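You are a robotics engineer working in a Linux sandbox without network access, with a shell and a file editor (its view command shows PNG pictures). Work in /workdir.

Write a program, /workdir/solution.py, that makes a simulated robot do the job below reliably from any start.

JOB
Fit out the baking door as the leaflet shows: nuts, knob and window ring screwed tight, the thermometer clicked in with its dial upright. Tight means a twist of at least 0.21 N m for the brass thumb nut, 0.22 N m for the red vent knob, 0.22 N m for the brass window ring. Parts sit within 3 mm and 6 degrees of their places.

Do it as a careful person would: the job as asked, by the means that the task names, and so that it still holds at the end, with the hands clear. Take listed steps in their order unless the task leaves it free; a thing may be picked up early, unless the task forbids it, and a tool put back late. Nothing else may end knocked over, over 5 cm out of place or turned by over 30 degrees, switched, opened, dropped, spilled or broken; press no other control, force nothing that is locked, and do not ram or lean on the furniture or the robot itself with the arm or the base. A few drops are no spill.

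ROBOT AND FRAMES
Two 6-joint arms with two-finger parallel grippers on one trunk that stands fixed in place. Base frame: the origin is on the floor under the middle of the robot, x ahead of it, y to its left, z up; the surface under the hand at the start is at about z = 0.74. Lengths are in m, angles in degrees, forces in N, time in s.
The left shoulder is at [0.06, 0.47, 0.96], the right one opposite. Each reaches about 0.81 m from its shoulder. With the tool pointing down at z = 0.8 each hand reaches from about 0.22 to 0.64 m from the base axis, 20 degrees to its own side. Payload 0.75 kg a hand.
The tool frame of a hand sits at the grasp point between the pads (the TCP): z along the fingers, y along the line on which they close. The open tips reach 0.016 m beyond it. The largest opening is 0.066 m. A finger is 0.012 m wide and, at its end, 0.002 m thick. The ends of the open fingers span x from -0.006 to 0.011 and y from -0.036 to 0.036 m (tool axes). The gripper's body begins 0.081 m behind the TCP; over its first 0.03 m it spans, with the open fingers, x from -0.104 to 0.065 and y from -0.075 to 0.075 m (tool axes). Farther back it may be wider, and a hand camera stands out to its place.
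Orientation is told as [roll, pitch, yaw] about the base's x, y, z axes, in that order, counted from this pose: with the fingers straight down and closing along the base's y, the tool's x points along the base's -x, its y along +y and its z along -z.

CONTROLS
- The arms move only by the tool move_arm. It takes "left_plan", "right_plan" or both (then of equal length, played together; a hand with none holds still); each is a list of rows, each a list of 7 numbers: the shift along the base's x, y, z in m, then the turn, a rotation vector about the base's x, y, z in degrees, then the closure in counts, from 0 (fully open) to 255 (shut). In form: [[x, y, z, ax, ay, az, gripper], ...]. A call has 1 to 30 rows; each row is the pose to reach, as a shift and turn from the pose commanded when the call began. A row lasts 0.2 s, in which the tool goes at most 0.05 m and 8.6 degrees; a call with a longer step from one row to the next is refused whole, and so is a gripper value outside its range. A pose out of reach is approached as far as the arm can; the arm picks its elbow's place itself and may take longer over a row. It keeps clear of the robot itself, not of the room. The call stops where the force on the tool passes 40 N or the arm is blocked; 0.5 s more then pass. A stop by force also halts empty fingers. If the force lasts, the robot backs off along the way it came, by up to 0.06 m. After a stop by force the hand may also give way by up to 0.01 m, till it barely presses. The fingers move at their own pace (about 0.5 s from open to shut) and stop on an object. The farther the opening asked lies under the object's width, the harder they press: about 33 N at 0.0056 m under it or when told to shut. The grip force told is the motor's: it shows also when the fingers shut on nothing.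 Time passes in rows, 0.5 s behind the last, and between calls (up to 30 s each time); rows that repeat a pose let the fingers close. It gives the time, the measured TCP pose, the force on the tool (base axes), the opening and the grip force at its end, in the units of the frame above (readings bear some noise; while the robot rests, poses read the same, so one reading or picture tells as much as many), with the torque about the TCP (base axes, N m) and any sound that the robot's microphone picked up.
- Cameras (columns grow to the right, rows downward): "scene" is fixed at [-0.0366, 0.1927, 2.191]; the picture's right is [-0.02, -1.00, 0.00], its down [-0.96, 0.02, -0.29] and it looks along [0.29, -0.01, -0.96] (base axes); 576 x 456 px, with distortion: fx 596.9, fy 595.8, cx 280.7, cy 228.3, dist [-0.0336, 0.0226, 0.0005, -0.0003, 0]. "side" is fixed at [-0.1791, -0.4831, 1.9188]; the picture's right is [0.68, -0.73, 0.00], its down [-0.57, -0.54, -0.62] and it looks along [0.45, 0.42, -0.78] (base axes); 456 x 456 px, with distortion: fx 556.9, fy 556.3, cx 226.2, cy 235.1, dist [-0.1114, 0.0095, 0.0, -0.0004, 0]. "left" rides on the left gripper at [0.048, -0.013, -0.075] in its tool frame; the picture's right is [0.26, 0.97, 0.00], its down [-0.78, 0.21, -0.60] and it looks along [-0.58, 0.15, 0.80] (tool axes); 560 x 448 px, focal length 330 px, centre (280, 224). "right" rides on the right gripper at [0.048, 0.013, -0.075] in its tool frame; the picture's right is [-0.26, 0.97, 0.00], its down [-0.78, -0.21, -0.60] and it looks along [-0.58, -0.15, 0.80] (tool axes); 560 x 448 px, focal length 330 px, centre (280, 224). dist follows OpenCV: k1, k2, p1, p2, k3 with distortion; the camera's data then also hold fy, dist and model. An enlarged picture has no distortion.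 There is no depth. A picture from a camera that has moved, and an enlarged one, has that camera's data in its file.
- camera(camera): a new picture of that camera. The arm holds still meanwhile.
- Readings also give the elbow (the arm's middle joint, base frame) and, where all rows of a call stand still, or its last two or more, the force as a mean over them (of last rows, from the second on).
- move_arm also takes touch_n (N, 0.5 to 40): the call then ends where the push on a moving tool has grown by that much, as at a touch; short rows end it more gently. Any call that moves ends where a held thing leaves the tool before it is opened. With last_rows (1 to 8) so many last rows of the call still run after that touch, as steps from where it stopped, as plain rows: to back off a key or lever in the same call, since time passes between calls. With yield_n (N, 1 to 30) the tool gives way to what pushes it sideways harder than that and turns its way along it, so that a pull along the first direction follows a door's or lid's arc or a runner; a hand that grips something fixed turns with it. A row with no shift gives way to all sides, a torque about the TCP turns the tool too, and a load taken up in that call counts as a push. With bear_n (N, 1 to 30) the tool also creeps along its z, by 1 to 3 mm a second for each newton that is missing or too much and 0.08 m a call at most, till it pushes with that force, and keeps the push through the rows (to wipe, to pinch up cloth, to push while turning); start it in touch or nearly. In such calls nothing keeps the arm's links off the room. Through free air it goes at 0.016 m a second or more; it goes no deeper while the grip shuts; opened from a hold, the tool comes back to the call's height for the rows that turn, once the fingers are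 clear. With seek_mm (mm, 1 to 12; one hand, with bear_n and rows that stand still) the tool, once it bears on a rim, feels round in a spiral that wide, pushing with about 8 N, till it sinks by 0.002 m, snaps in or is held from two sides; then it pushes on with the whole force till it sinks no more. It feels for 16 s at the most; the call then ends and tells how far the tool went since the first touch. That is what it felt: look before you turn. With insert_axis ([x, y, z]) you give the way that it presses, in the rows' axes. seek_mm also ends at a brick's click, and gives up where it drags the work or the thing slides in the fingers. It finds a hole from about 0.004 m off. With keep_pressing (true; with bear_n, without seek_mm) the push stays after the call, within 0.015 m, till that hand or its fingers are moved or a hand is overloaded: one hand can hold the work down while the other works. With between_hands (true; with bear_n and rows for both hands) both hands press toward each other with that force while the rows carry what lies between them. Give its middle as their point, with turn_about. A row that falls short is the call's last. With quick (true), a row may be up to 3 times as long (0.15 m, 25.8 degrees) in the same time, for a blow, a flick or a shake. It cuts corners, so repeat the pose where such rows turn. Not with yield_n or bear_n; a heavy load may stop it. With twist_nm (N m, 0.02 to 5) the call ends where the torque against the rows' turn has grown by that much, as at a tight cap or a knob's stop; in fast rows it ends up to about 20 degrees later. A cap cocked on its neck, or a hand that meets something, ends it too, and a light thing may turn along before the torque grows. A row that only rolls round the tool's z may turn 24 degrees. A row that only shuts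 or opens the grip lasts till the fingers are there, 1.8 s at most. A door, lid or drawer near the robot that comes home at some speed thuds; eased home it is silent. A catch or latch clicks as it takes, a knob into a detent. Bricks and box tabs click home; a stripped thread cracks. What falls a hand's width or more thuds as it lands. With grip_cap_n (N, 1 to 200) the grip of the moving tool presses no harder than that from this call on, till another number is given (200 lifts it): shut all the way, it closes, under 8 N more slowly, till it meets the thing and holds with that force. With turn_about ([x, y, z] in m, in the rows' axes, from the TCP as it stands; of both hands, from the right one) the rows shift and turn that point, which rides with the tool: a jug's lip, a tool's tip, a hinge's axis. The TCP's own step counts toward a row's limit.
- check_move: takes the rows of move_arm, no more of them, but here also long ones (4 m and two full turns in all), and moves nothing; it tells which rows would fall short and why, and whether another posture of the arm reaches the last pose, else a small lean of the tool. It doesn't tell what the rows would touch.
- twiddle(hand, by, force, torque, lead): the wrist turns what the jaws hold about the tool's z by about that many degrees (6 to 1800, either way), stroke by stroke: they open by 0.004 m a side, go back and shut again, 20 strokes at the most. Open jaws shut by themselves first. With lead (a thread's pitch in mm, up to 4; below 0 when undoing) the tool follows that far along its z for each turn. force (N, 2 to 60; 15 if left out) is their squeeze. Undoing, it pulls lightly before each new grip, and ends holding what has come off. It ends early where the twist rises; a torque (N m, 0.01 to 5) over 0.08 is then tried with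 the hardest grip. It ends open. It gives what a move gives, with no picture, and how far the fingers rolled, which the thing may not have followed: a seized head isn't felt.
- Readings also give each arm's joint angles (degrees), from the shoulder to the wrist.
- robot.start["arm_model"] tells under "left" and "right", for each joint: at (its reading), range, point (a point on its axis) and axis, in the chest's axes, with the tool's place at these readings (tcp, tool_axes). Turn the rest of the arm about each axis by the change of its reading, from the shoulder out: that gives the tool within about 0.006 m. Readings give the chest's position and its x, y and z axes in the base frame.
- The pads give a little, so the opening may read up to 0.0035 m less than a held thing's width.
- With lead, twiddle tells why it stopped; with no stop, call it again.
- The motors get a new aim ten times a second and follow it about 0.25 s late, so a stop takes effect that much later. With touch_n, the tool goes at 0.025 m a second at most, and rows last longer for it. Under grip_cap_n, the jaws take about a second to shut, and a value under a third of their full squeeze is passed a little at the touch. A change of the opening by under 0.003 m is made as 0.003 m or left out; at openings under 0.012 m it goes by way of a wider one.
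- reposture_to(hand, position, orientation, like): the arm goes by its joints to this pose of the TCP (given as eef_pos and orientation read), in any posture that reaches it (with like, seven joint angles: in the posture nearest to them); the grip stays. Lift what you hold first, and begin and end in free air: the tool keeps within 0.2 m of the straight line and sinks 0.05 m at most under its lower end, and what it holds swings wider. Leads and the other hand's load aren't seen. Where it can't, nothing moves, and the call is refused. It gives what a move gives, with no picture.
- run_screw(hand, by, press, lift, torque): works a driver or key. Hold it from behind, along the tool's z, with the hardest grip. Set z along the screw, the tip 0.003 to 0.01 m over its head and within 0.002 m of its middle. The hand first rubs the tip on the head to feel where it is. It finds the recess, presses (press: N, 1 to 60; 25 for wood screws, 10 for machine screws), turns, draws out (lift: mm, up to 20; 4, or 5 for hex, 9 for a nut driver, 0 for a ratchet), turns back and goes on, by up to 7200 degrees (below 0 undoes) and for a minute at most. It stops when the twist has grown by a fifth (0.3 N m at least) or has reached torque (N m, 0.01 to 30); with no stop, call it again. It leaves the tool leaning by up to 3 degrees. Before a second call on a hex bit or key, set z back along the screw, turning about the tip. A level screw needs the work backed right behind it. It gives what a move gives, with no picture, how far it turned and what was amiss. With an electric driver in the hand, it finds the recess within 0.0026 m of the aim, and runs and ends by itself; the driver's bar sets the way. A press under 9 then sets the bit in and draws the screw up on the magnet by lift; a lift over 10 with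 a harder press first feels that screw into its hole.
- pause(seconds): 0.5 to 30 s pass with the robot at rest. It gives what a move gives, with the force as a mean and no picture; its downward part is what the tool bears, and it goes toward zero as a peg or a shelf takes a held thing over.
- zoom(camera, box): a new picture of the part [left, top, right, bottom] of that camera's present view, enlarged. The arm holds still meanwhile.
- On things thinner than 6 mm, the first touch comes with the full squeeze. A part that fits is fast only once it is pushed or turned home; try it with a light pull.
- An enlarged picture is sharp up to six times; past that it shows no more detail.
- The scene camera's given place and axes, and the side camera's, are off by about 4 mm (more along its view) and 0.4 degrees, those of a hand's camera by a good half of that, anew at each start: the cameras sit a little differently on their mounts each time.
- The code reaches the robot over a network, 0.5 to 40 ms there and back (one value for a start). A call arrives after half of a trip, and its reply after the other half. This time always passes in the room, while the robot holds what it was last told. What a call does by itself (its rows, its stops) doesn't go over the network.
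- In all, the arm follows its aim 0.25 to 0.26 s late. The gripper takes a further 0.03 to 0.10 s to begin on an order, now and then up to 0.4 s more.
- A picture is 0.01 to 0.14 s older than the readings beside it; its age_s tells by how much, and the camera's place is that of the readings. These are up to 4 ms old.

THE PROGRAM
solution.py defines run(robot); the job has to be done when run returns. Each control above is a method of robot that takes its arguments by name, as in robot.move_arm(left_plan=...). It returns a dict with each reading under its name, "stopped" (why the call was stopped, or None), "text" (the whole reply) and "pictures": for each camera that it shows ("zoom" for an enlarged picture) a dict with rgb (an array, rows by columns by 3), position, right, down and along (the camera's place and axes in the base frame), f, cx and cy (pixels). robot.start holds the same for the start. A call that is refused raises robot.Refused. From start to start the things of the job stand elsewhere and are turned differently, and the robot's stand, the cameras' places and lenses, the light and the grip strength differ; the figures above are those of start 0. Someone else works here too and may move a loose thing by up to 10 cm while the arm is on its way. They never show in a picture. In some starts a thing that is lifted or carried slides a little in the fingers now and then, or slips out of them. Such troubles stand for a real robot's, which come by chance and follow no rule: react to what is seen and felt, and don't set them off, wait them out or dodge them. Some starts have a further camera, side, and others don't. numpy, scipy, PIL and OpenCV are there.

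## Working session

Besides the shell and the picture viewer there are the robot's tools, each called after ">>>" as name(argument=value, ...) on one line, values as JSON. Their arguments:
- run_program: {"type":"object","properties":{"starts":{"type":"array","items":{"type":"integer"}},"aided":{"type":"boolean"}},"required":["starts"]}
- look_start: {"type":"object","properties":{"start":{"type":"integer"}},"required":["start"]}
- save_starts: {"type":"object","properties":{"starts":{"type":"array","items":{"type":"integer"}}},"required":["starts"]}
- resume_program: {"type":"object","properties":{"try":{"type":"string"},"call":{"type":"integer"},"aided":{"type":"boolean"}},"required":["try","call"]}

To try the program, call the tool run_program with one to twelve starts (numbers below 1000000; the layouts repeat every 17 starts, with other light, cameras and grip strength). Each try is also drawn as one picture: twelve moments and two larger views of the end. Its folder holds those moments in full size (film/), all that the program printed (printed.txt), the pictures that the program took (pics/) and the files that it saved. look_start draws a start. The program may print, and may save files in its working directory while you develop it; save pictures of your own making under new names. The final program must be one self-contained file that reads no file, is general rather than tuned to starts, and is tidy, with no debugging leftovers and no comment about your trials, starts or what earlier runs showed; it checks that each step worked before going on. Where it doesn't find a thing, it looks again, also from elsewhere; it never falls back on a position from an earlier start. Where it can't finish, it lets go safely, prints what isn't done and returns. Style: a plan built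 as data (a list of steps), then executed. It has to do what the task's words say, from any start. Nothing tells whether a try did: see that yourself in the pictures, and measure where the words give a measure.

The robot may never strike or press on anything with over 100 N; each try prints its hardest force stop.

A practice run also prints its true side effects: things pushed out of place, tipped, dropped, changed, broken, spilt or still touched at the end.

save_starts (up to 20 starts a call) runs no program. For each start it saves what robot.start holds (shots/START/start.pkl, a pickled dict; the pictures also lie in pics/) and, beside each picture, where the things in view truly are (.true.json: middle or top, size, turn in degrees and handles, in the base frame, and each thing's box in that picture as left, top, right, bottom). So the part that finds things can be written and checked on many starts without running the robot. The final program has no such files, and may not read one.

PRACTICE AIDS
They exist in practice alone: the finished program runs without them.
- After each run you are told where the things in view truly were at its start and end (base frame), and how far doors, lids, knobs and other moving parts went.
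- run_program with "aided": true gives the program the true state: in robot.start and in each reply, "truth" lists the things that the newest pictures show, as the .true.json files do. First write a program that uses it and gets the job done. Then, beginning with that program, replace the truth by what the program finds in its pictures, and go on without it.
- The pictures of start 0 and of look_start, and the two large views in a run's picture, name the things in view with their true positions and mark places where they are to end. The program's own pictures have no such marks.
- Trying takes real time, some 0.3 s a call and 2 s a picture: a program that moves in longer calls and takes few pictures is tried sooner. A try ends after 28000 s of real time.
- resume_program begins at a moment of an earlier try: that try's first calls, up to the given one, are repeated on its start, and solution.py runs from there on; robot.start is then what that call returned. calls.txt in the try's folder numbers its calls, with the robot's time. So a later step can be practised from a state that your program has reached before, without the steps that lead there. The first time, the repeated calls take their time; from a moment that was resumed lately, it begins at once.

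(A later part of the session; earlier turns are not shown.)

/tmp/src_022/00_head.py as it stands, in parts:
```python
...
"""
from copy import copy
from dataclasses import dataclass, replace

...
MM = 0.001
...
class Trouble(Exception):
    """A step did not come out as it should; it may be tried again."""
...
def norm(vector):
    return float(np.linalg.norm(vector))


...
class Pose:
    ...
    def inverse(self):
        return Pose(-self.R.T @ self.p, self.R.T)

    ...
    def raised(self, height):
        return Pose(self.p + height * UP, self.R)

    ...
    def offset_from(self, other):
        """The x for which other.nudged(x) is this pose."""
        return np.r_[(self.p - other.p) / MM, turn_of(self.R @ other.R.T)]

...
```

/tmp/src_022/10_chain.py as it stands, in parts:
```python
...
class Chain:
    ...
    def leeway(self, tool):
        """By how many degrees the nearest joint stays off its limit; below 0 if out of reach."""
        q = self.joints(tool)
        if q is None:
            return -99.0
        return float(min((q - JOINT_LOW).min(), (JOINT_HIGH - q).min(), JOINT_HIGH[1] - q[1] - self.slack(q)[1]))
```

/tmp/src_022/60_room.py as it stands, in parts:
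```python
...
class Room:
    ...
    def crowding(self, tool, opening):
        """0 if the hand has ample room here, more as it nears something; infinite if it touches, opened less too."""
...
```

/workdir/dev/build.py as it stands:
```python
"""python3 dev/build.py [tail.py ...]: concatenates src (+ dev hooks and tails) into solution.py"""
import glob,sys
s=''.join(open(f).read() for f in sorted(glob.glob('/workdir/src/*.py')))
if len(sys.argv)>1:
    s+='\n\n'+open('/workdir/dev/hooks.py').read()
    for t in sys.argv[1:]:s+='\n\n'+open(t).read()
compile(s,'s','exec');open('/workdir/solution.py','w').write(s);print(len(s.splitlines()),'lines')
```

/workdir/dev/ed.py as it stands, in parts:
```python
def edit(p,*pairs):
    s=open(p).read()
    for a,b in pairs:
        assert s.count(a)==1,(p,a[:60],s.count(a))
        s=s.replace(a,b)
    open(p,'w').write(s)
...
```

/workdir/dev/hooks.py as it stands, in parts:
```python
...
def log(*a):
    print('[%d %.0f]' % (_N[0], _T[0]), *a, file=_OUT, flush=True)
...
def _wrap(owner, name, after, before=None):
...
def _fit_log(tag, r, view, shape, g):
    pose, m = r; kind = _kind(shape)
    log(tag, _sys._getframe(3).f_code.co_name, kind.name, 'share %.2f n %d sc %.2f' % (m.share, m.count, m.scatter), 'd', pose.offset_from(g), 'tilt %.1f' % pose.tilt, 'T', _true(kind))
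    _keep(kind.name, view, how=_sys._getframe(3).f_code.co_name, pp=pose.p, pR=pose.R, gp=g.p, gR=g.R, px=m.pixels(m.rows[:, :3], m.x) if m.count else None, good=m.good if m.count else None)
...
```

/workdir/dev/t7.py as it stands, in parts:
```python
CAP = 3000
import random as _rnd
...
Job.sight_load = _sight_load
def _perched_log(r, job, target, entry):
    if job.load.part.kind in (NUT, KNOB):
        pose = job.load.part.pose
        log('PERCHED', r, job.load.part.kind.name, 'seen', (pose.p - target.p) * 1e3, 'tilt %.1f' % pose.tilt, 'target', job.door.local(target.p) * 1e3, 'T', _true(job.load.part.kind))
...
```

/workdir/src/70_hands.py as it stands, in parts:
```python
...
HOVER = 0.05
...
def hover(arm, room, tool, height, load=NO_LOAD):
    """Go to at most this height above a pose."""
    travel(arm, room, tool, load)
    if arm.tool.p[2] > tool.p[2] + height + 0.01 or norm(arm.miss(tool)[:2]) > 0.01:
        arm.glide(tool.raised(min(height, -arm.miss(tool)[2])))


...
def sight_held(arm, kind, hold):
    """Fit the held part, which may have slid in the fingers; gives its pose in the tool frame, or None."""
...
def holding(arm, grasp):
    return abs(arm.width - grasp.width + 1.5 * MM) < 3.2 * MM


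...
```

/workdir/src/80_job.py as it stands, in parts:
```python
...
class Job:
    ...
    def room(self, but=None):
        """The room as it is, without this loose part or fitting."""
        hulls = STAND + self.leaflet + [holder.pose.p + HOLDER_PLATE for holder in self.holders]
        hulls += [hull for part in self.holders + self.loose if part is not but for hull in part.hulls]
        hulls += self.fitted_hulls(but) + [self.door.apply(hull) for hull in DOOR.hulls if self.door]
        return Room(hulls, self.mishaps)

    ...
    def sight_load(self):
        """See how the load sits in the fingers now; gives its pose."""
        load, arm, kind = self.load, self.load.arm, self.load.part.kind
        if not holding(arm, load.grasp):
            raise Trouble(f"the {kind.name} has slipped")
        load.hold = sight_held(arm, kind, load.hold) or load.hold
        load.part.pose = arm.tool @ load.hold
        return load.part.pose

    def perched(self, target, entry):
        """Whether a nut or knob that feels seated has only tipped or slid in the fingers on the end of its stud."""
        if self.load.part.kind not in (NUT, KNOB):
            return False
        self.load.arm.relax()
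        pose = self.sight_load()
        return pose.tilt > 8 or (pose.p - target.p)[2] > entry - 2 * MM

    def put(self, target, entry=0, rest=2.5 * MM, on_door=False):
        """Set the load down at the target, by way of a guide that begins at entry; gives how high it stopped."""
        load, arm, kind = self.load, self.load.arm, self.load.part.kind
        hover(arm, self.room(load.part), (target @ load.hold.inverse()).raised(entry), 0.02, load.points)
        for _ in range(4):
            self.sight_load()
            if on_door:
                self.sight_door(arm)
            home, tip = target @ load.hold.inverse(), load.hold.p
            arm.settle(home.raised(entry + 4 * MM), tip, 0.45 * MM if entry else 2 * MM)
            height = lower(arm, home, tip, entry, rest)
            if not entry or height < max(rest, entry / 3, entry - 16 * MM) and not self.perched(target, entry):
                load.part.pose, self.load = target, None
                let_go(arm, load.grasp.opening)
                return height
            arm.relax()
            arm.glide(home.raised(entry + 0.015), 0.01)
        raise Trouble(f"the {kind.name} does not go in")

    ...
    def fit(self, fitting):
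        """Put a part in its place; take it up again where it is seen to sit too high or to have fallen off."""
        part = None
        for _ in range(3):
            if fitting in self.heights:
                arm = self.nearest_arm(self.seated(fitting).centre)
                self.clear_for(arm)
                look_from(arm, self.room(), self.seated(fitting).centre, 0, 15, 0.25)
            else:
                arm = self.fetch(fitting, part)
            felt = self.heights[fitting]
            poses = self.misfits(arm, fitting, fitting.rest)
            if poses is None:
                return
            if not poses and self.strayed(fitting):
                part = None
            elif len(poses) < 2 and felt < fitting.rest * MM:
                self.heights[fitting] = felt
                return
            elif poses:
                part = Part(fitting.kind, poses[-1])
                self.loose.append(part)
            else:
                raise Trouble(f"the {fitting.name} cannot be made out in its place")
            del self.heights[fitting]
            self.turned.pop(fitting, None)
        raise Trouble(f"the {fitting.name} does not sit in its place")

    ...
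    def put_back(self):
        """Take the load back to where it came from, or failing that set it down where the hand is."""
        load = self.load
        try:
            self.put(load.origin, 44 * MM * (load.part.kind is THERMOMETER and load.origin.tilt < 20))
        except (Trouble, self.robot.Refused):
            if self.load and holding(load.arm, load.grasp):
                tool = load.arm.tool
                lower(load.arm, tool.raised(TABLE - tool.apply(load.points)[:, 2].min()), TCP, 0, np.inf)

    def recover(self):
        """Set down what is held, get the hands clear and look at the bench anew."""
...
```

```bash
cd /workdir; python3 - <<'EOF'
import sys; sys.path.insert(0,'dev')
from ed import edit
edit('src/00_head.py',("from copy import copy\n","from contextlib import suppress\nfrom copy import copy\n"))
edit('src/80_job.py',
('''        """See how the load sits in the fingers now; gives its pose."""
''','''        """See how the load sits in the fingers now; gives whether it is made out."""
'''),
('''        load.hold = sight_held(arm, kind, load.hold) or load.hold
        load.part.pose = arm.tool @ load.hold
        return load.part.pose

    def perched(self, target, entry):
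''','''        hold = sight_held(arm, kind, load.hold)
        load.hold = hold or load.hold
        load.part.pose = arm.tool @ load.hold
        return hold is not None

    def home_for(self, target):
        """The pose of the hand at which the load, as it is held now, sits at the target."""
        load, home = self.load, target @ self.load.hold.inverse()
        if norm(home.offset_from(load.grasp.tool(target))[3:]) > 12:
            if load.arm.chain.leeway(home) < 0 or self.room(load.part).crowding(home, load.grasp.opening) == np.inf:
                raise Trouble(f"the {load.part.kind.name} has turned in the fingers")
        return home

    def perched(self, target, entry, seen_before):
'''),
('''        pose = self.sight_load()
        return pose.tilt > 8 or (pose.p - target.p)[2] > entry - 2 * MM
''','''        if not self.sight_load():
            return seen_before
        pose = self.load.part.pose
        return pose.tilt > 8 or norm((pose.p - target.p)[:2]) > 3.5 * MM or (pose.p - target.p)[2] > entry - 2 * MM
'''),
('''(target @ load.hold.inverse()).raised(entry), 0.02, load.points)
        for _ in range(4):
            self.sight_load()
''','''self.home_for(target).raised(entry), 0.02, load.points)
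        for _ in range(4):
            seen = self.sight_load()
'''),
('''            home, tip = target @ load.hold.inverse(), load.hold.p
''','''            home, tip = self.home_for(target), load.hold.p
'''),
('''            if not entry or height < max(rest, entry / 3, entry - 16 * MM) and not self.perched(target, entry):
''','''            if not entry or height < max(rest, entry / 3, entry - 16 * MM) and not self.perched(target, entry, seen):
'''),
('''            elif len(poses) < 2 and felt < fitting.rest * MM:
''','''            elif len(poses) < 2 and -3 * MM < felt < fitting.rest * MM:
'''),
('''        """Take the load back to where it came from, or failing that set it down where the hand is."""
''','''        """Take the load back to where it came from, or failing that set it down near there as it is held."""
'''),
('''            if self.load and holding(load.arm, load.grasp):
                tool = load.arm.tool
''','''            if self.load and holding(load.arm, load.grasp):
                with suppress(Trouble, self.robot.Refused):
                    hover(load.arm, self.room(load.part), load.grasp.tool(load.origin), HOVER, load.points)
                tool = load.arm.tool
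'''))
edit('dev/t7.py',("def _perched_log(r, job, target, entry):","def _perched_log(r, job, target, entry, seen):"),
("'tilt %.1f' % pose.tilt,","'tilt %.1f' % pose.tilt, 'before', seen,"))
EOF
awk 'length>120' src/*.py; cat dev/hooks.py | head -120; grep -h "felt\|  put \|put " runs/025_start72/dev.txt | head -20
```

```text
import pickle as _pk, time as _time, traceback as _tb, sys as _sys
np.set_printoptions(precision=2, suppress=True, linewidth=220)
_OUT = open('dev.txt', 'w'); _REC = []; _RAW = []; _T = [0.0]; _N = [0]; _LAST = {}; _T0 = _time.time()
def log(*a):
    print('[%d %.0f]' % (_N[0], _T[0]), *a, file=_OUT, flush=True)
class Spy:
    def __init__(s, robot): s._r = robot; s.start = robot.start; s.Refused = robot.Refused
    def __getattr__(s, name):
        f = getattr(s._r, name)
        def g(**k):
            if _time.time() - _T0 > CAP: raise TimeoutError('cap')
            r = f(**k); _N[0] += 1
            if r.get('time') is not None: _T[0] = r['time']
            if name not in ('camera', 'zoom'):
                _LAST['r'] = r; _RAW.append((_N[0], name, k, {a: b for a, b in r.items() if a not in ('pictures', 'text', 'truth', 'arm_model')}, r['text'] if 'stop' in r['text'] or 'short' in r['text'] else ''))
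                head = r['text'].split('time:')[0].strip(); tail = [l for l in r['text'].split('chest axes')[-1].split('\n')[1:] if not l.startswith('stops so far')]
                if head or r.get('stopped') or tail: log('  TEXT', name, r.get('stopped'), '|', head, '|', tail)
            if r.get('truth'): _LAST['truth'] = r['truth']
            return r
        return g
def _wrap(owner, name, after, before=None):
    f = owner[name] if isinstance(owner, dict) else getattr(owner, name)
    def g(*a, **k):
        if before: before(*a, **k)
        r = f(*a, **k)
        if after: after(r, *a, **k)
        return r
    g.__name__ = name; g.__doc__ = f.__doc__
    if isinstance(owner, dict): owner[name] = g
    else: setattr(owner, name, g)
def _keep(tag, view, **more):
    _REC.append(dict(tag=tag, n=_N[0], png=cv2.imencode('.jpg', view.rgb, [cv2.IMWRITE_JPEG_QUALITY, 97])[1].tobytes(), f=view.f, c=view.centre, p=view.pose.p, R=view.pose.R, free=np.packbits(view.free), **more))
NAMES = {'long ceramic spacer': SPACER, 'wooden handle bar': BAR, 'steel vent disc': DISC, 'short brass collar': COLLAR, 'round sight glass': GLASS,
         'stepped ceramic bush': BUSH, 'brass thumb nut': NUT, 'red vent knob': KNOB, 'brass window ring': RING, 'oven thermometer': THERMOMETER}
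def _true(kind):
    T = _LAST.get('truth') or []; d = [t for t in T if 'door' in t['name']]
    if d: _LAST['door'] = d[0]
    d = _LAST.get('door')
    return [((np.array(t['centre']) - [*d['centre'][:2], TABLE]) * 1e3, t['yaw'], t['tilt']) for t in T if NAMES.get(t['name']) is kind] if d else []
def _kind(shape): return [k for k in KINDS if k.shape.hulls is shape.hulls][0]
_DEPTH = [0]
def _fit_log(tag, r, view, shape, g):
    pose, m = r; kind = _kind(shape)
    log(tag, _sys._getframe(3).f_code.co_name, kind.name, 'share %.2f n %d sc %.2f' % (m.share, m.count, m.scatter), 'd', pose.offset_from(g), 'tilt %.1f' % pose.tilt, 'T', _true(kind))
    _keep(kind.name, view, how=_sys._getframe(3).f_code.co_name, pp=pose.p, pR=pose.R, gp=g.p, gR=g.R, px=m.pixels(m.rows[:, :3], m.x) if m.count else None, good=m.good if m.count else None)
_wrap(globals(), 'locate', lambda r, view, shape, guesses, *a, **k: _fit_log('locate', r, view, shape, guesses[len(guesses) // 2]))
_wrap(globals(), 'refine', lambda r, view, shape, g, *a, **k: _fit_log('refine', r, view, shape, g) if _sys._getframe(2).f_code.co_name == 'sight_held' else None)
_sd = Arm.sight_door
def _sight_door(self, *a, **k):
    t = self.tool; r = _sd(self, *a, **k); log('door', self.side, r, self.tool.offset_from(t)); return r
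Arm.sight_door = _sight_door
def _F(a): return np.array(_LAST['r'][a.side + '_ft_force'])
_wrap(Arm, 'glide', lambda r, self, goal, *a, **k: log('  glide', self.side[0], 'z %.1f' % (goal.p[2] * 1e3), 'miss', goal.offset_from(self.tool), 'w %.1f' % (self.width * 1e3)))
_wrap(Arm, 'settle', lambda r, self, goal, tip, w: log('  settle', self.miss(goal, tip) * 1e3, goal.offset_from(self.tool)[3:], 'q', self.q.round(0)))
_P = {}
def _b(self, *a, **k): _P['t'] = self.tool
_wrap(Arm, 'slide', lambda r, self, way: log('  slide', way * 1e3, 'went', self.tool.offset_from(_P['t']), 'F', _F(self)), _b)
_wrap(Arm, 'press', lambda r, self, tip, n, **k: log('  press', n, 'went', self.tool.offset_from(_P['t']), 'tip z %.1f' % (self.tool.apply(tip)[2] * 1e3), 'F', _F(self)), _b)
_wrap(Arm, 'open', lambda r, self, o: log('  open %.0f' % (o * 1e3), 'w %.1f' % (self.width * 1e3), _LAST['r'][self.side + '_grip_force'], 'went', self.tool.offset_from(_P['t'])), _b)
_wrap(Arm, 'swing', lambda r, self, *st: log('  swing', self.side[0], len(st), 'q', self.q.round(0), 'miss', self.chain.tool(st[-1]).offset_from(self.tool)))
_wrap(globals(), 'lower', lambda r, arm, home, tip, *a: log('lowered %.1f' % (r * 1e3), 'miss', arm.miss(home, tip) * 1e3, home.offset_from(arm.tool)[3:]))
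_wrap(globals(), 'needle_heading', lambda r, *a: log('needle', r))
_wrap(globals(), 'turning_grasp', lambda r, *a: log('turning', r[0].side, r[1].yaw, r[1].lean, r[2]))
_wrap(globals(), 'pressing_grasp', lambda r, *a: log('pressing', r[0].side, r[1].yaw, r[1].lean))
_wrap(Arm, 'sight_fingers', lambda r, s, v: log('fingers', r, len(v), s.errors))
_wrap(Strokes, 'twist_by', lambda r, s, turn, n=0: log('  twist_by %.0f' % turn, n, 'at %.1f' % s.angle, 'sum %.0f' % s.turned, 'twist', r if r is None else round(r, 3), 'raw %.2f' % s.arm.twist, 'lead %.2f' % s.arm.lead[5], 'off', s.offset * 1e3, 'F', _F(s.arm), 'w %.1f' % (s.arm.width * 1e3), 'z %.1f' % (s.part.pose.p[2] * 1e3)))
_wrap(Strokes, 'grip_at', lambda r, s, a: log('  grip_at %.0f' % a, 'off', s.offset * 1e3, s.tool(a).offset_from(s.arm.tool)[3:]))
_wrap(Strokes, 'turn', None, lambda s, t: log('  turn %.1f' % t))
_wrap(Strokes, 'tighten', lambda r, s, *a: log('tightened %.0f' % s.turned, a))
_wrap(Job, 'look_again', None, lambda s, p: log('look_again', p.kind.name, p.pose.p * 1e3, round(p.pose.tilt)))
_wrap(Job, 'strayed', lambda r, *a: log('strayed', r))
_wrap(Job, 'survey', lambda r, job, **k: log('survey', job.door.p, job.door.yaw, [(p.kind.name, (p.pose.p * 1e3).round(), round(p.pose.tilt)) for p in job.loose + job.holders]))
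_wrap(Job, 'search', None, lambda s, k: log('search', k.name))
_wrap(globals(), 'close_up', lambda r, *a: _keep('close_up', r))
_nh = needle_heading
def needle_heading(view, pose):
    _keep('needle', view, pp=pose.p, pR=pose.R); return _nh(view, pose)
_wrap(Job, 'take', None, lambda s, arm, g, part: log('take', part.kind.name, arm.side, g.yaw, g.lean, g.roll, part.pose.p * 1e3, 'tilt %.0f' % part.pose.tilt))
_wrap(Job, 'put', None, lambda s, t, *a, **k: log('put', s.door.local(t.p) * 1e3, 'yaw %.0f tilt %.0f' % (t.yaw, t.tilt)))
_wrap(Job, 'sight_seated', lambda r, s, arm, f: log('seated', f.name, r is not None, '%.1f' % (s.heights[f] * 1e3)))
_wrap(globals(), 'overview', lambda r, *a: _keep('overview', r))
def dump():
    _pk.dump(_REC, open('rec.pkl', 'wb')); _pk.dump(_RAW, open('raw.pkl', 'wb'))
def run(robot):
    robot = Spy(robot); job = Job(robot); fails = []
    try:
        for step in plan_for(robot):
            action, *args = step; name = describe(step)
            for attempt in range(ATTEMPTS):
                log('=====', name, attempt, 'real %.0f' % (_time.time() - _T0))
                try:
                    if attempt:
                        job.recover()
                        if action.__name__ in ('screw', 'turn_upright', 'click'): job.fit(*args)
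                    action(job, *args)
                    break
                except (Trouble, robot.Refused) as e:
                    log('TROUBLE', e, [f.name for f in _tb.extract_tb(e.__traceback__) if f.name != 'g'][1:]); fails.append(name + ': ' + str(e)[:50])
                    if attempt == 2 and CAP < 9000: job.recover(); break
                    if attempt == 1 and action.__name__ == 'screw': job.recover(); break
            else:
                if action.__name__ in ('screw', 'click', 'turn_upright') or CAP < 9000: job.recover(); continue
                break
            dump()
    except TimeoutError: fails.append('CAP in ' + name)
    except Exception: log(_tb.format_exc()); print(_tb.format_exc()[-500:])
    dump(); print(_N[0], 'calls', '%.0f s' % (_time.time() - _T0), fails)
[56 140] put [-15.  75.  32.] yaw -90 tilt 0
[90 184] put [-15. -75.  32.] yaw -60 tilt 0
[119 223] put [-15.  -0.  68.] yaw 90 tilt 0
[158 279] put [-15.  75.  90.] yaw 0 tilt 0
[222 362] put [-15.  75.  90.] yaw -15 tilt 0
[248 391] put [-15. -75.  90.] yaw 45 tilt 0
[314 456] put [-158.58  469.92    0.72] yaw -0 tilt 0
[319 473] put [-158.58  469.92    0.72] yaw -0 tilt 0
[324 484] put [-158.58  469.92    0.72] yaw -0 tilt 0
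```

```bash
cd /workdir; cat >> dev/t7.py <<'EOF'
_wrap(Job, 'home_for', lambda r, job, target: log('  home_for', r.offset_from(job.load.grasp.tool(target))))
_wrap(Job, 'put_back', None, lambda job: log('put_back'))
EOF
sed -i 's/^CAP = 3000/CAP = 2500/' dev/t7.py
python3 dev/build.py dev/t7.py && python3 -c "import solution; print('ok')"
```

```text
2266 lines
ok
```

>>> run_program(starts=[4028,58,68,69,70,72,77,78,80,82,83,96], aided=true)

```text
start 4028: the program ran to its end; ended at 496 s after 328 calls; force stops 0; side effects: none; picture: runs/026_start4028/film.png
truly, at the start (base frame, m): long ceramic spacer middle [0.37, 0.57, 0.758], turned -92.0 degrees; long ceramic spacer middle [0.468, 0.443, 0.758], turned 4.0 degrees; wooden handle bar middle [0.593, 0.426, 0.751], turned -82.0 degrees; steel vent disc middle [0.314, -0.18, 0.749], turned 23.0 degrees; short brass collar middle [0.249, -0.312, 0.748], turned 14.0 degrees; round sight glass middle [0.424, -0.169, 0.746], turned -158.0 degrees; stepped ceramic bush middle [0.454, -0.236, 0.754], turned 75.0 degrees; brass thumb nut middle [0.46, 0.37, 0.748], turned -39.0 degrees; brass thumb nut middle [0.388, 0.344, 0.748], turned 56.0 degrees; red vent knob middle [0.616, -0.237, 0.75], turned -154.0 degrees; brass window ring middle [0.415, -0.356, 0.752], turned -125.0 degrees; oven thermometer middle [0.364, 0.413, 0.767], turned -9.0 degrees; baking door middle [0.395, 0.09, 0.791], turned -90.0 degrees; leaflet middle [0.751, 0.179, 0.873], turned -93.0 degrees
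truly, at the end (base frame, m): long ceramic spacer middle [0.381, 0.165, 0.79], turned -150.0 degrees; long ceramic spacer middle [0.381, 0.015, 0.79], turned -55.0 degrees; wooden handle bar middle [0.381, 0.09, 0.819], turned -90.0 degrees; steel vent disc middle [0.314, -0.18, 0.749], turned 23.0 degrees; short brass collar middle [0.249, -0.312, 0.748], turned 14.0 degrees; round sight glass middle [0.424, -0.169, 0.746], turned -158.0 degrees; stepped ceramic bush middle [0.454, -0.236, 0.754], turned 75.0 degrees; brass thumb nut middle [0.38, 0.165, 0.845], turned -60.0 degrees; brass thumb nut middle [0.38, 0.015, 0.845], turned 14.0 degrees; red vent knob middle [0.295, 0.09, 0.824], turned -109.0 degrees; brass window ring middle [0.415, -0.356, 0.752], turned -125.0 degrees; oven thermometer middle [0.364, 0.413, 0.767], turned -9.0 degrees; red sealing ring middle [0.35, -0.98, 0.755], turned -90.0 degrees
328 calls 1651 s []

start 58: the program ran to its end; ended at 566 s after 374 calls; force stops 0; side effects: none; picture: runs/026_start58/film.png
truly, at the start (base frame, m): long ceramic spacer middle [0.247, 0.277, 0.758], turned 31.0 degrees; long ceramic spacer middle [0.393, 0.249, 0.758], turned -92.0 degrees; wooden handle bar middle [0.602, 0.335, 0.751], turned 168.0 degrees; steel vent disc middle [0.6, -0.323, 0.749], turned -100.0 degrees; short brass collar middle [0.23, -0.478, 0.748], turned -135.0 degrees; round sight glass middle [0.471, -0.308, 0.746], turned -123.0 degrees; stepped ceramic bush middle [0.62, -0.142, 0.754], turned 80.0 degrees; brass thumb nut middle [0.297, 0.239, 0.748], turned -164.0 degrees; brass thumb nut middle [0.544, 0.412, 0.748], turned -24.0 degrees; red vent knob middle [0.463, -0.469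, 0.75], turned 68.0 degrees; brass window ring middle [0.375, -0.265, 0.752], turned 172.0 degrees; oven thermometer middle [0.382, 0.319, 0.767], turned 96.0 degrees; baking door middle [0.395, -0.01, 0.791], turned -90.0 degrees
truly, at the end (base frame, m): long ceramic spacer middle [0.38, -0.086, 0.79], turned 135.0 degrees; long ceramic spacer middle [0.38, 0.064, 0.79], turned -62.0 degrees; wooden handle bar middle [0.38, -0.01, 0.819], turned 90.0 degrees; steel vent disc middle [0.6, -0.323, 0.749], turned -100.0 degrees; short brass collar middle [0.23, -0.478, 0.748], turned -135.0 degrees; round sight glass middle [0.471, -0.308, 0.746], turned -123.0 degrees; stepped ceramic bush middle [0.62, -0.142, 0.754], turned 80.0 degrees; brass thumb nut middle [0.38, 0.065, 0.845], turned -164.0 degrees; brass thumb nut middle [0.38, -0.085, 0.845], turned -135.0 degrees; red vent knob middle [0.295, -0.01, 0.824], turned 169.0 degrees; brass window ring middle [0.375, -0.265, 0.752], turned 172.0 degrees; oven thermometer middle [0.382, 0.319, 0.767], turned 96.0 degrees; red sealing ring middle [0.35, -1.08, 0.755], turned -90.0 degrees
374 calls 1805 s ['fit right thumb nut: the thumb nut has turned in the fingers', 'fit vent knob: the vent knob has turned in the fingers']

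start 68: the program ran to its end; ended at 420 s after 270 calls; force stops 0; side effects: none; picture: runs/026_start68/film.png
truly, at the start (base frame, m): long ceramic spacer middle [0.608, 0.334, 0.758], turned 108.0 degrees; long ceramic spacer middle [0.339, 0.422, 0.758], turned -89.0 degrees; wooden handle bar middle [0.468, 0.562, 0.751], turned -90.0 degrees; steel vent disc middle [0.297, -0.085, 0.749], turned -71.0 degrees; short brass collar middle [0.409, -0.129, 0.748], turned -66.0 degrees; round sight glass middle [0.608, 0.2, 0.746], turned 107.0 degrees; stepped ceramic bush middle [0.367, -0.202, 0.754], turned -124.0 degrees; brass thumb nut middle [0.274, 0.436, 0.748], turned 132.0 degrees; brass thumb nut middle [0.563, 0.534, 0.748], turned 62.0 degrees; red vent knob middle [0.586, -0.221, 0.75], turned 122.0 degrees; brass window ring middle [0.438, -0.053, 0.752], turned 103.0 degrees; oven thermometer middle [0.332, 0.56, 0.756], turned 158.0 degrees; baking door middle [0.395, 0.19, 0.791], turned -90.0 degrees
truly, at the end (base frame, m): long ceramic spacer middle [0.38, 0.114, 0.79], turned 124.0 degrees; long ceramic spacer middle [0.38, 0.265, 0.79], turned -104.0 degrees; wooden handle bar middle [0.38, 0.19, 0.819], turned 90.0 degrees; steel vent disc middle [0.297, -0.085, 0.749], turned -71.0 degrees; short brass collar middle [0.409, -0.129, 0.748], turned -66.0 degrees; round sight glass middle [0.608, 0.2, 0.746], turned 107.0 degrees; stepped ceramic bush middle [0.367, -0.202, 0.754], turned -124.0 degrees; brass thumb nut middle [0.38, 0.115, 0.845], turned 75.0 degrees; brass thumb nut middle [0.38, 0.265, 0.845], turned 41.0 degrees; red vent knob middle [0.295, 0.19, 0.824], turned 93.0 degrees; brass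 window ring middle [0.438, -0.053, 0.752], turned 103.0 degrees; oven thermometer middle [0.334, 0.561, 0.755], turned 151.0 degrees; red sealing ring middle [0.35, -0.88, 0.755], turned -90.0 degrees
270 calls 1319 s []

start 69: the program ran to its end; ended at 488 s after 304 calls; force stops 0; side effects: none; picture: runs/026_start69/film.png
truly, at the start (base frame, m): long ceramic spacer middle [0.606, 0.132, 0.758], turned 67.0 degrees; long ceramic spacer middle [0.261, 0.433, 0.758], turned -8.0 degrees; wooden handle bar middle [0.293, 0.626, 0.751], turned 88.0 degrees; steel vent disc middle [0.333, -0.091, 0.749], turned 98.0 degrees; short brass collar middle [0.238, -0.078, 0.748], turned -43.0 degrees; round sight glass middle [0.602, -0.035, 0.746], turned -69.0 degrees; stepped ceramic bush middle [0.503, -0.067, 0.754], turned 64.0 degrees; brass thumb nut middle [0.344, 0.45, 0.748], turned -171.0 degrees; brass thumb nut middle [0.395, 0.522, 0.748], turned 132.0 degrees; red vent knob middle [0.337, -0.295, 0.75], turned -106.0 degrees; brass window ring middle [0.426, -0.19, 0.752], turned 7.0 degrees; oven thermometer middle [0.41, 0.666, 0.767], turned 82.0 degrees; baking door middle [0.395, 0.19, 0.791], turned -90.0 degrees
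truly, at the end (base frame, m): long ceramic spacer middle [0.38, 0.264, 0.79], turned 98.0 degrees; long ceramic spacer middle [0.38, 0.115, 0.79], turned -53.0 degrees; wooden handle bar middle [0.38, 0.19, 0.819], turned 90.0 degrees; steel vent disc middle [0.333, -0.091, 0.749], turned 98.0 degrees; short brass collar middle [0.238, -0.078, 0.748], turned -43.0 degrees; round sight glass middle [0.602, -0.035, 0.746], turned -69.0 degrees; stepped ceramic bush middle [0.503, -0.067, 0.754], turned 64.0 degrees; brass thumb nut middle [0.38, 0.265, 0.845], turned 166.0 degrees; brass thumb nut middle [0.38, 0.115, 0.845], turned 92.0 degrees; red vent knob middle [0.295, 0.19, 0.824], turned 48.0 degrees; brass window ring middle [0.426, -0.19, 0.752], turned 7.0 degrees; oven thermometer middle [0.41, 0.666, 0.767], turned 82.0 degrees; red sealing ring middle [0.35, -0.88, 0.755], turned -90.0 degrees
304 calls 1505 s []

start 70: the program ran to its end; ended at 400 s after 244 calls; force stops 0; side effects: none; picture: runs/026_start70/film.png
truly, at the start (base frame, m): long ceramic spacer middle [0.238, 0.305, 0.758], turned -58.0 degrees; long ceramic spacer middle [0.272, 0.477, 0.758], turned 20.0 degrees; wooden handle bar middle [0.532, 0.283, 0.751], turned 13.0 degrees; steel vent disc middle [0.326, -0.281, 0.749], turned 71.0 degrees; short brass collar middle [0.474, -0.384, 0.748], turned 152.0 degrees; round sight glass middle [0.579, -0.417, 0.746], turned 169.0 degrees; stepped ceramic bush middle [0.367, -0.414, 0.754], turned 152.0 degrees; brass thumb nut middle [0.419, 0.485, 0.748], turned 54.0 degrees; brass thumb nut middle [0.374, 0.294, 0.748], turned 63.0 degrees; red vent knob middle [0.616, -0.114, 0.75], turned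 154.0 degrees; brass window ring middle [0.455, -0.218, 0.752], turned 83.0 degrees; oven thermometer middle [0.453, 0.382, 0.767], turned -139.0 degrees; baking door middle [0.395, 0.04, 0.791], turned -90.0 degrees
truly, at the end (base frame, m): long ceramic spacer middle [0.38, -0.035, 0.79], turned 47.0 degrees; long ceramic spacer middle [0.38, 0.115, 0.79], turned -28.0 degrees; wooden handle bar middle [0.381, 0.039, 0.819], turned -90.0 degrees; steel vent disc middle [0.326, -0.281, 0.749], turned 71.0 degrees; short brass collar middle [0.474, -0.384, 0.748], turned 152.0 degrees; round sight glass middle [0.579, -0.417, 0.746], turned 169.0 degrees; stepped ceramic bush middle [0.367, -0.414, 0.754], turned 152.0 degrees; brass thumb nut middle [0.38, -0.035, 0.845], turned 74.0 degrees; brass thumb nut middle [0.38, 0.115, 0.845], turned 49.0 degrees; red vent knob middle [0.295, 0.04, 0.824], turned 170.0 degrees; brass window ring middle [0.455, -0.218, 0.752], turned 83.0 degrees; oven thermometer middle [0.453, 0.382, 0.767], turned -139.0 degrees
244 calls 1221 s []

start 72: the program ran to its end; ended at 456 s after 298 calls; force stops 0; side effects: none; picture: runs/026_start72/film.png
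truly, at the start (base frame, m): long ceramic spacer middle [0.264, 0.317, 0.758], turned 8.0 degrees; long ceramic spacer middle [0.381, 0.543, 0.758], turned -41.0 degrees; wooden handle bar middle [0.56, 0.434, 0.751], turned -8.0 degrees; steel vent disc middle [0.436, -0.198, 0.749], turned 84.0 degrees; short brass collar middle [0.622, -0.01, 0.748], turned 140.0 degrees; round sight glass middle [0.602, -0.163, 0.746], turned 109.0 degrees; stepped ceramic bush middle [0.412, -0.311, 0.754], turned 137.0 degrees; brass thumb nut middle [0.6, 0.364, 0.748], turned -139.0 degrees; brass thumb nut middle [0.235, 0.561, 0.748], turned 145.0 degrees; red vent knob middle [0.646, -0.306, 0.75], turned -147.0 degrees; brass window ring middle [0.607, 0.069, 0.752], turned -87.0 degrees; oven thermometer middle [0.451, 0.343, 0.767], turned -65.0 degrees; baking door middle [0.395, 0.09, 0.791], turned -90.0 degrees
truly, at the end (base frame, m): long ceramic spacer middle [0.38, 0.014, 0.79], turned -51.0 degrees; long ceramic spacer middle [0.38, 0.165, 0.79], turned -131.0 degrees; wooden handle bar middle [0.381, 0.09, 0.819], turned -90.0 degrees; steel vent disc middle [0.436, -0.198, 0.749], turned 84.0 degrees; short brass collar middle [0.622, -0.01, 0.748], turned 140.0 degrees; round sight glass middle [0.602, -0.163, 0.746], turned 109.0 degrees; stepped ceramic bush middle [0.412, -0.311, 0.754], turned 137.0 degrees; brass thumb nut middle [0.38, 0.165, 0.845], turned -143.0 degrees; brass thumb nut middle [0.38, 0.015, 0.845], turned -180.0 degrees; red vent knob middle [0.295, 0.09, 0.824], turned -87.0 degrees; brass window ring middle [0.607, 0.069, 0.752], turned -87.0 degrees; oven thermometer middle [0.451, 0.343, 0.767], turned -65.0 degrees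; red sealing ring middle [0.35, -0.98, 0.755], turned -90.0 degrees
298 calls 1494 s []

start 77: the program ran to its end; ended at 658 s after 437 calls; force stops 0; side effects: none; picture: runs/026_start77/film.png
truly, at the start (base frame, m): long ceramic spacer middle [0.329, 0.343, 0.758], turned 154.0 degrees; long ceramic spacer middle [0.55, 0.341, 0.758], turned 158.0 degrees; wooden handle bar middle [0.635, 0.438, 0.751], turned -101.0 degrees; steel vent disc middle [0.355, -0.197, 0.749], turned 29.0 degrees; short brass collar middle [0.585, -0.207, 0.748], turned -59.0 degrees; round sight glass middle [0.39, -0.337, 0.746], turned -176.0 degrees; stepped ceramic bush middle [0.594, -0.399, 0.754], turned -18.0 degrees; brass thumb nut middle [0.265, 0.41, 0.748], turned -165.0 degrees; brass thumb nut middle [0.263, 0.356, 0.748], turned 158.0 degrees; red vent knob middle [0.601, -0.342, 0.75], turned -112.0 degrees; brass window ring middle [0.507, -0.176, 0.752], turned -147.0 degrees; oven thermometer middle [0.412, 0.352, 0.767], turned 70.0 degrees; baking door middle [0.395, 0.09, 0.791], turned -90.0 degrees; leaflet middle [0.774, 0.014, 0.873], turned -89.0 degrees
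truly, at the end (base frame, m): long ceramic spacer middle [0.38, 0.015, 0.79], turned 125.0 degrees; long ceramic spacer middle [0.38, 0.165, 0.79], turned 128.0 degrees; wooden handle bar middle [0.38, 0.09, 0.819], turned 90.0 degrees; steel vent disc middle [0.355, -0.197, 0.749], turned 29.0 degrees; short brass collar middle [0.585, -0.207, 0.748], turned -59.0 degrees; round sight glass middle [0.39, -0.337, 0.746], turned -176.0 degrees; stepped ceramic bush middle [0.592, -0.402, 0.754], turned -18.0 degrees; brass thumb nut middle [0.38, 0.165, 0.845], turned -45.0 degrees; brass thumb nut middle [0.38, 0.015, 0.845], turned -88.0 degrees; red vent knob middle [0.295, 0.09, 0.824], turned -119.0 degrees; brass window ring middle [0.507, -0.176, 0.752], turned -147.0 degrees; oven thermometer middle [0.412, 0.352, 0.767], turned 70.0 degrees; red sealing ring middle [0.35, -0.98, 0.755], turned -90.0 degrees
437 calls 2206 s ['fit left thumb nut: the thumb nut has turned in the fingers', 'fit vent knob: the vent knob has turned in the fingers']

start 78: the program ran to its end; ended at 539 s after 322 calls; force stops 0; side effects: none; picture: runs/026_start78/film.png
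truly, at the start (base frame, m): long ceramic spacer middle [0.381, 0.356, 0.758], turned 98.0 degrees; long ceramic spacer middle [0.305, 0.438, 0.758], turned -105.0 degrees; wooden handle bar middle [0.615, 0.454, 0.751], turned 149.0 degrees; steel vent disc middle [0.316, -0.225, 0.749], turned -118.0 degrees; short brass collar middle [0.426, -0.391, 0.748], turned 2.0 degrees; round sight glass middle [0.331, -0.324, 0.746], turned 82.0 degrees; stepped ceramic bush middle [0.368, -0.389, 0.754], turned 145.0 degrees; brass thumb nut middle [0.474, 0.361, 0.748], turned -126.0 degrees; brass thumb nut middle [0.6, 0.062, 0.748], turned -48.0 degrees; red vent knob middle [0.682, -0.204, 0.75], turned -17.0 degrees; brass window ring middle [0.481, -0.472, 0.752], turned 145.0 degrees; oven thermometer middle [0.39, 0.553, 0.767], turned 179.0 degrees; baking door middle [0.395, 0.04, 0.791], turned -90.0 degrees
truly, at the end (base frame, m): long ceramic spacer middle [0.38, 0.115, 0.79], turned 67.0 degrees; long ceramic spacer middle [0.38, -0.036, 0.79], turned 0.0 degrees; wooden handle bar middle [0.381, 0.04, 0.819], turned 90.0 degrees; steel vent disc middle [0.316, -0.225, 0.749], turned -118.0 degrees; short brass collar middle [0.426, -0.391, 0.748], turned 2.0 degrees; round sight glass middle [0.331, -0.324, 0.746], turned 82.0 degrees; stepped ceramic bush middle [0.368, -0.389, 0.754], turned 145.0 degrees; brass thumb nut middle [0.38, 0.115, 0.845], turned -150.0 degrees; brass thumb nut middle [0.38, -0.035, 0.845], turned -98.0 degrees; red vent knob middle [0.295, 0.04, 0.824], turned -17.0 degrees; brass window ring middle [0.481, -0.472, 0.752], turned 145.0 degrees; oven thermometer middle [0.39, 0.553, 0.767], turned 179.0 degrees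; red sealing ring middle [0.35, -1.03, 0.755], turned -90.0 degrees
322 calls 1726 s []

start 80: the program ran to its end; ended at 520 s after 340 calls; force stops 0; side effects: none; picture: runs/026_start80/film.png
truly, at the start (base frame, m): long ceramic spacer middle [0.524, 0.333, 0.758], turned 46.0 degrees; long ceramic spacer middle [0.287, 0.603, 0.758], turned 157.0 degrees; wooden handle bar middle [0.466, 0.419, 0.751], turned 93.0 degrees; steel vent disc middle [0.296, -0.225, 0.749], turned -79.0 degrees; short brass collar middle [0.573, -0.159, 0.748], turned -29.0 degrees; round sight glass middle [0.249, -0.358, 0.746], turned -89.0 degrees; stepped ceramic bush middle [0.41, -0.37, 0.754], turned 56.0 degrees; brass thumb nut middle [0.351, 0.322, 0.748], turned 66.0 degrees; brass thumb nut middle [0.255, 0.312, 0.748], turned 88.0 degrees; red vent knob middle [0.467, -0.269, 0.75], turned 175.0 degrees; brass window ring middle [0.657, -0.092, 0.752], turned -59.0 degrees; oven thermometer middle [0.395, 0.511, 0.756], turned -48.0 degrees; baking door middle [0.395, 0.09, 0.791], turned -90.0 degrees
truly, at the end (base frame, m): long ceramic spacer middle [0.38, 0.165, 0.79], turned 16.0 degrees; long ceramic spacer middle [0.38, 0.015, 0.79], turned 82.0 degrees; wooden handle bar middle [0.381, 0.089, 0.819], turned -90.0 degrees; steel vent disc middle [0.296, -0.225, 0.749], turned -79.0 degrees; short brass collar middle [0.573, -0.159, 0.748], turned -29.0 degrees; round sight glass middle [0.249, -0.358, 0.746], turned -89.0 degrees; stepped ceramic bush middle [0.41, -0.37, 0.754], turned 56.0 degrees; brass thumb nut middle [0.38, 0.165, 0.845], turned 60.0 degrees; brass thumb nut middle [0.38, 0.015, 0.845],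 turned 165.0 degrees; red vent knob middle [0.295, 0.09, 0.824], turned -142.0 degrees; brass window ring middle [0.657, -0.092, 0.752], turned -59.0 degrees; oven thermometer middle [0.393, 0.512, 0.755], turned -48.0 degrees
340 calls 1756 s ['fit handle bar: the fingers did not close on the handle bar']

start 82: the program ran to its end; ended at 478 s after 310 calls; force stops 0; side effects: none; picture: runs/026_start82/film.png
truly, at the start (base frame, m): long ceramic spacer middle [0.278, 0.382, 0.758], turned 81.0 degrees; long ceramic spacer middle [0.423, 0.642, 0.758], turned -66.0 degrees; wooden handle bar middle [0.583, 0.405, 0.751], turned -11.0 degrees; steel vent disc middle [0.349, -0.122, 0.749], turned -83.0 degrees; short brass collar middle [0.482, -0.092, 0.748], turned 63.0 degrees; round sight glass middle [0.626, -0.248, 0.746], turned 134.0 degrees; stepped ceramic bush middle [0.46, -0.349, 0.754], turned -40.0 degrees; brass thumb nut middle [0.401, 0.372, 0.748], turned -158.0 degrees; brass thumb nut middle [0.419, 0.44, 0.748], turned -164.0 degrees; red vent knob middle [0.471, -0.217, 0.75], turned 116.0 degrees; brass window ring middle [0.588, -0.105, 0.752], turned -79.0 degrees; oven thermometer middle [0.34, 0.45, 0.767], turned 99.0 degrees; baking door middle [0.445, 0.14, 0.791], turned -90.0 degrees
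truly, at the end (base frame, m): long ceramic spacer middle [0.43, 0.065, 0.79], turned 54.0 degrees; long ceramic spacer middle [0.43, 0.215, 0.79], turned -127.0 degrees; wooden handle bar middle [0.431, 0.141, 0.819], turned -90.0 degrees; steel vent disc middle [0.349, -0.122, 0.749], turned -83.0 degrees; short brass collar middle [0.482, -0.092, 0.748], turned 63.0 degrees; round sight glass middle [0.626, -0.248, 0.746], turned 134.0 degrees; stepped ceramic bush middle [0.46, -0.349, 0.754], turned -40.0 degrees; brass thumb nut middle [0.43, 0.065, 0.845], turned -151.0 degrees; brass thumb nut middle [0.43, 0.215, 0.845], turned 166.0 degrees; red vent knob middle [0.345, 0.14, 0.824], turned 53.0 degrees; brass window ring middle [0.588, -0.105, 0.752], turned -79.0 degrees; oven thermometer middle [0.34, 0.45, 0.767], turned 99.0 degrees; red sealing ring middle [0.4, -0.93, 0.755], turned -90.0 degrees
310 calls 1565 s []

start 83: the program ran to its end; ended at 435 s after 285 calls; force stops 0; side effects: none; picture: runs/026_start83/film.png
truly, at the start (base frame, m): long ceramic spacer middle [0.292, 0.308, 0.758], turned -17.0 degrees; long ceramic spacer middle [0.453, 0.266, 0.758], turned -146.0 degrees; wooden handle bar middle [0.491, 0.48, 0.751], turned -61.0 degrees; steel vent disc middle [0.35, -0.228, 0.749], turned 146.0 degrees; short brass collar middle [0.448, -0.308, 0.748], turned 147.0 degrees; round sight glass middle [0.49, -0.36, 0.746], turned 177.0 degrees; stepped ceramic bush middle [0.365, -0.335, 0.754], turned -154.0 degrees; brass thumb nut middle [0.523, 0.284, 0.748], turned -63.0 degrees; brass thumb nut middle [0.625, 0.428, 0.748], turned -152.0 degrees; red vent knob middle [0.661, -0.301,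 0.75], turned 112.0 degrees; brass window ring middle [0.503, -0.229, 0.752], turned 15.0 degrees; oven thermometer middle [0.323, 0.528, 0.767], turned 132.0 degrees; baking door middle [0.445, 0.04, 0.791], turned -90.0 degrees
truly, at the end (base frame, m): long ceramic spacer middle [0.43, 0.115, 0.79], turned -17.0 degrees; long ceramic spacer middle [0.43, -0.035, 0.79], turned -141.0 degrees; wooden handle bar middle [0.43, 0.04, 0.819], turned -90.0 degrees; steel vent disc middle [0.35, -0.228, 0.749], turned 146.0 degrees; short brass collar middle [0.448, -0.308, 0.748], turned 147.0 degrees; round sight glass middle [0.49, -0.36, 0.746], turned 177.0 degrees; stepped ceramic bush middle [0.365, -0.335, 0.754], turned -154.0 degrees; brass thumb nut middle [0.43, 0.115, 0.845], turned -90.0 degrees; brass thumb nut middle [0.43, -0.035, 0.845], turned 165.0 degrees; red vent knob middle [0.345, 0.04, 0.824], turned 146.0 degrees; brass window ring middle [0.503, -0.229, 0.752], turned 15.0 degrees; oven thermometer middle [0.323, 0.528, 0.767], turned 132.0 degrees; red sealing ring middle [0.4, -1.03, 0.755], turned -90.0 degrees
285 calls 1459 s []

start 96: the program ran to its end; ended at 488 s after 322 calls; force stops 0; side effects: none; picture: runs/026_start96/film.png
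truly, at the start (base frame, m): long ceramic spacer middle [0.59, 0.315, 0.758], turned 167.0 degrees; long ceramic spacer middle [0.39, 0.555, 0.758], turned -75.0 degrees; wooden handle bar middle [0.652, 0.467, 0.751], turned -44.0 degrees; steel vent disc middle [0.499, -0.379, 0.749], turned 4.0 degrees; short brass collar middle [0.332, -0.236, 0.748], turned -123.0 degrees; round sight glass middle [0.444, -0.151, 0.746], turned -131.0 degrees; stepped ceramic bush middle [0.661, -0.16, 0.754], turned 170.0 degrees; brass thumb nut middle [0.521, 0.381, 0.748], turned -132.0 degrees; brass thumb nut middle [0.397, 0.38, 0.748], turned 59.0 degrees; red vent knob middle [0.553, -0.165, 0.75], turned -2.0 degrees; brass window ring middle [0.615, -0.405, 0.752], turned -112.0 degrees; oven thermometer middle [0.46, 0.485, 0.778], turned -90.0 degrees; baking door middle [0.495, 0.09, 0.791], turned -90.0 degrees
truly, at the end (base frame, m): long ceramic spacer middle [0.48, 0.015, 0.79], turned 137.0 degrees; long ceramic spacer middle [0.481, 0.165, 0.79], turned -120.0 degrees; wooden handle bar middle [0.48, 0.09, 0.819], turned -90.0 degrees; steel vent disc middle [0.499, -0.379, 0.749], turned 4.0 degrees; short brass collar middle [0.332, -0.236, 0.748], turned -123.0 degrees; round sight glass middle [0.444, -0.151, 0.746], turned -131.0 degrees; stepped ceramic bush middle [0.661, -0.16, 0.754], turned 170.0 degrees; brass thumb nut middle [0.48, 0.015, 0.845], turned 179.0 degrees; brass thumb nut middle [0.48, 0.165, 0.845], turned 45.0 degrees; red vent knob middle [0.395, 0.09, 0.824], turned 25.0 degrees; brass window ring middle [0.615, -0.405, 0.752], turned -112.0 degrees; oven thermometer middle [0.46, 0.485, 0.778], turned -90.0 degrees
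322 calls 1532 s ['fit vent knob: the vent knob has turned in the fingers']
```

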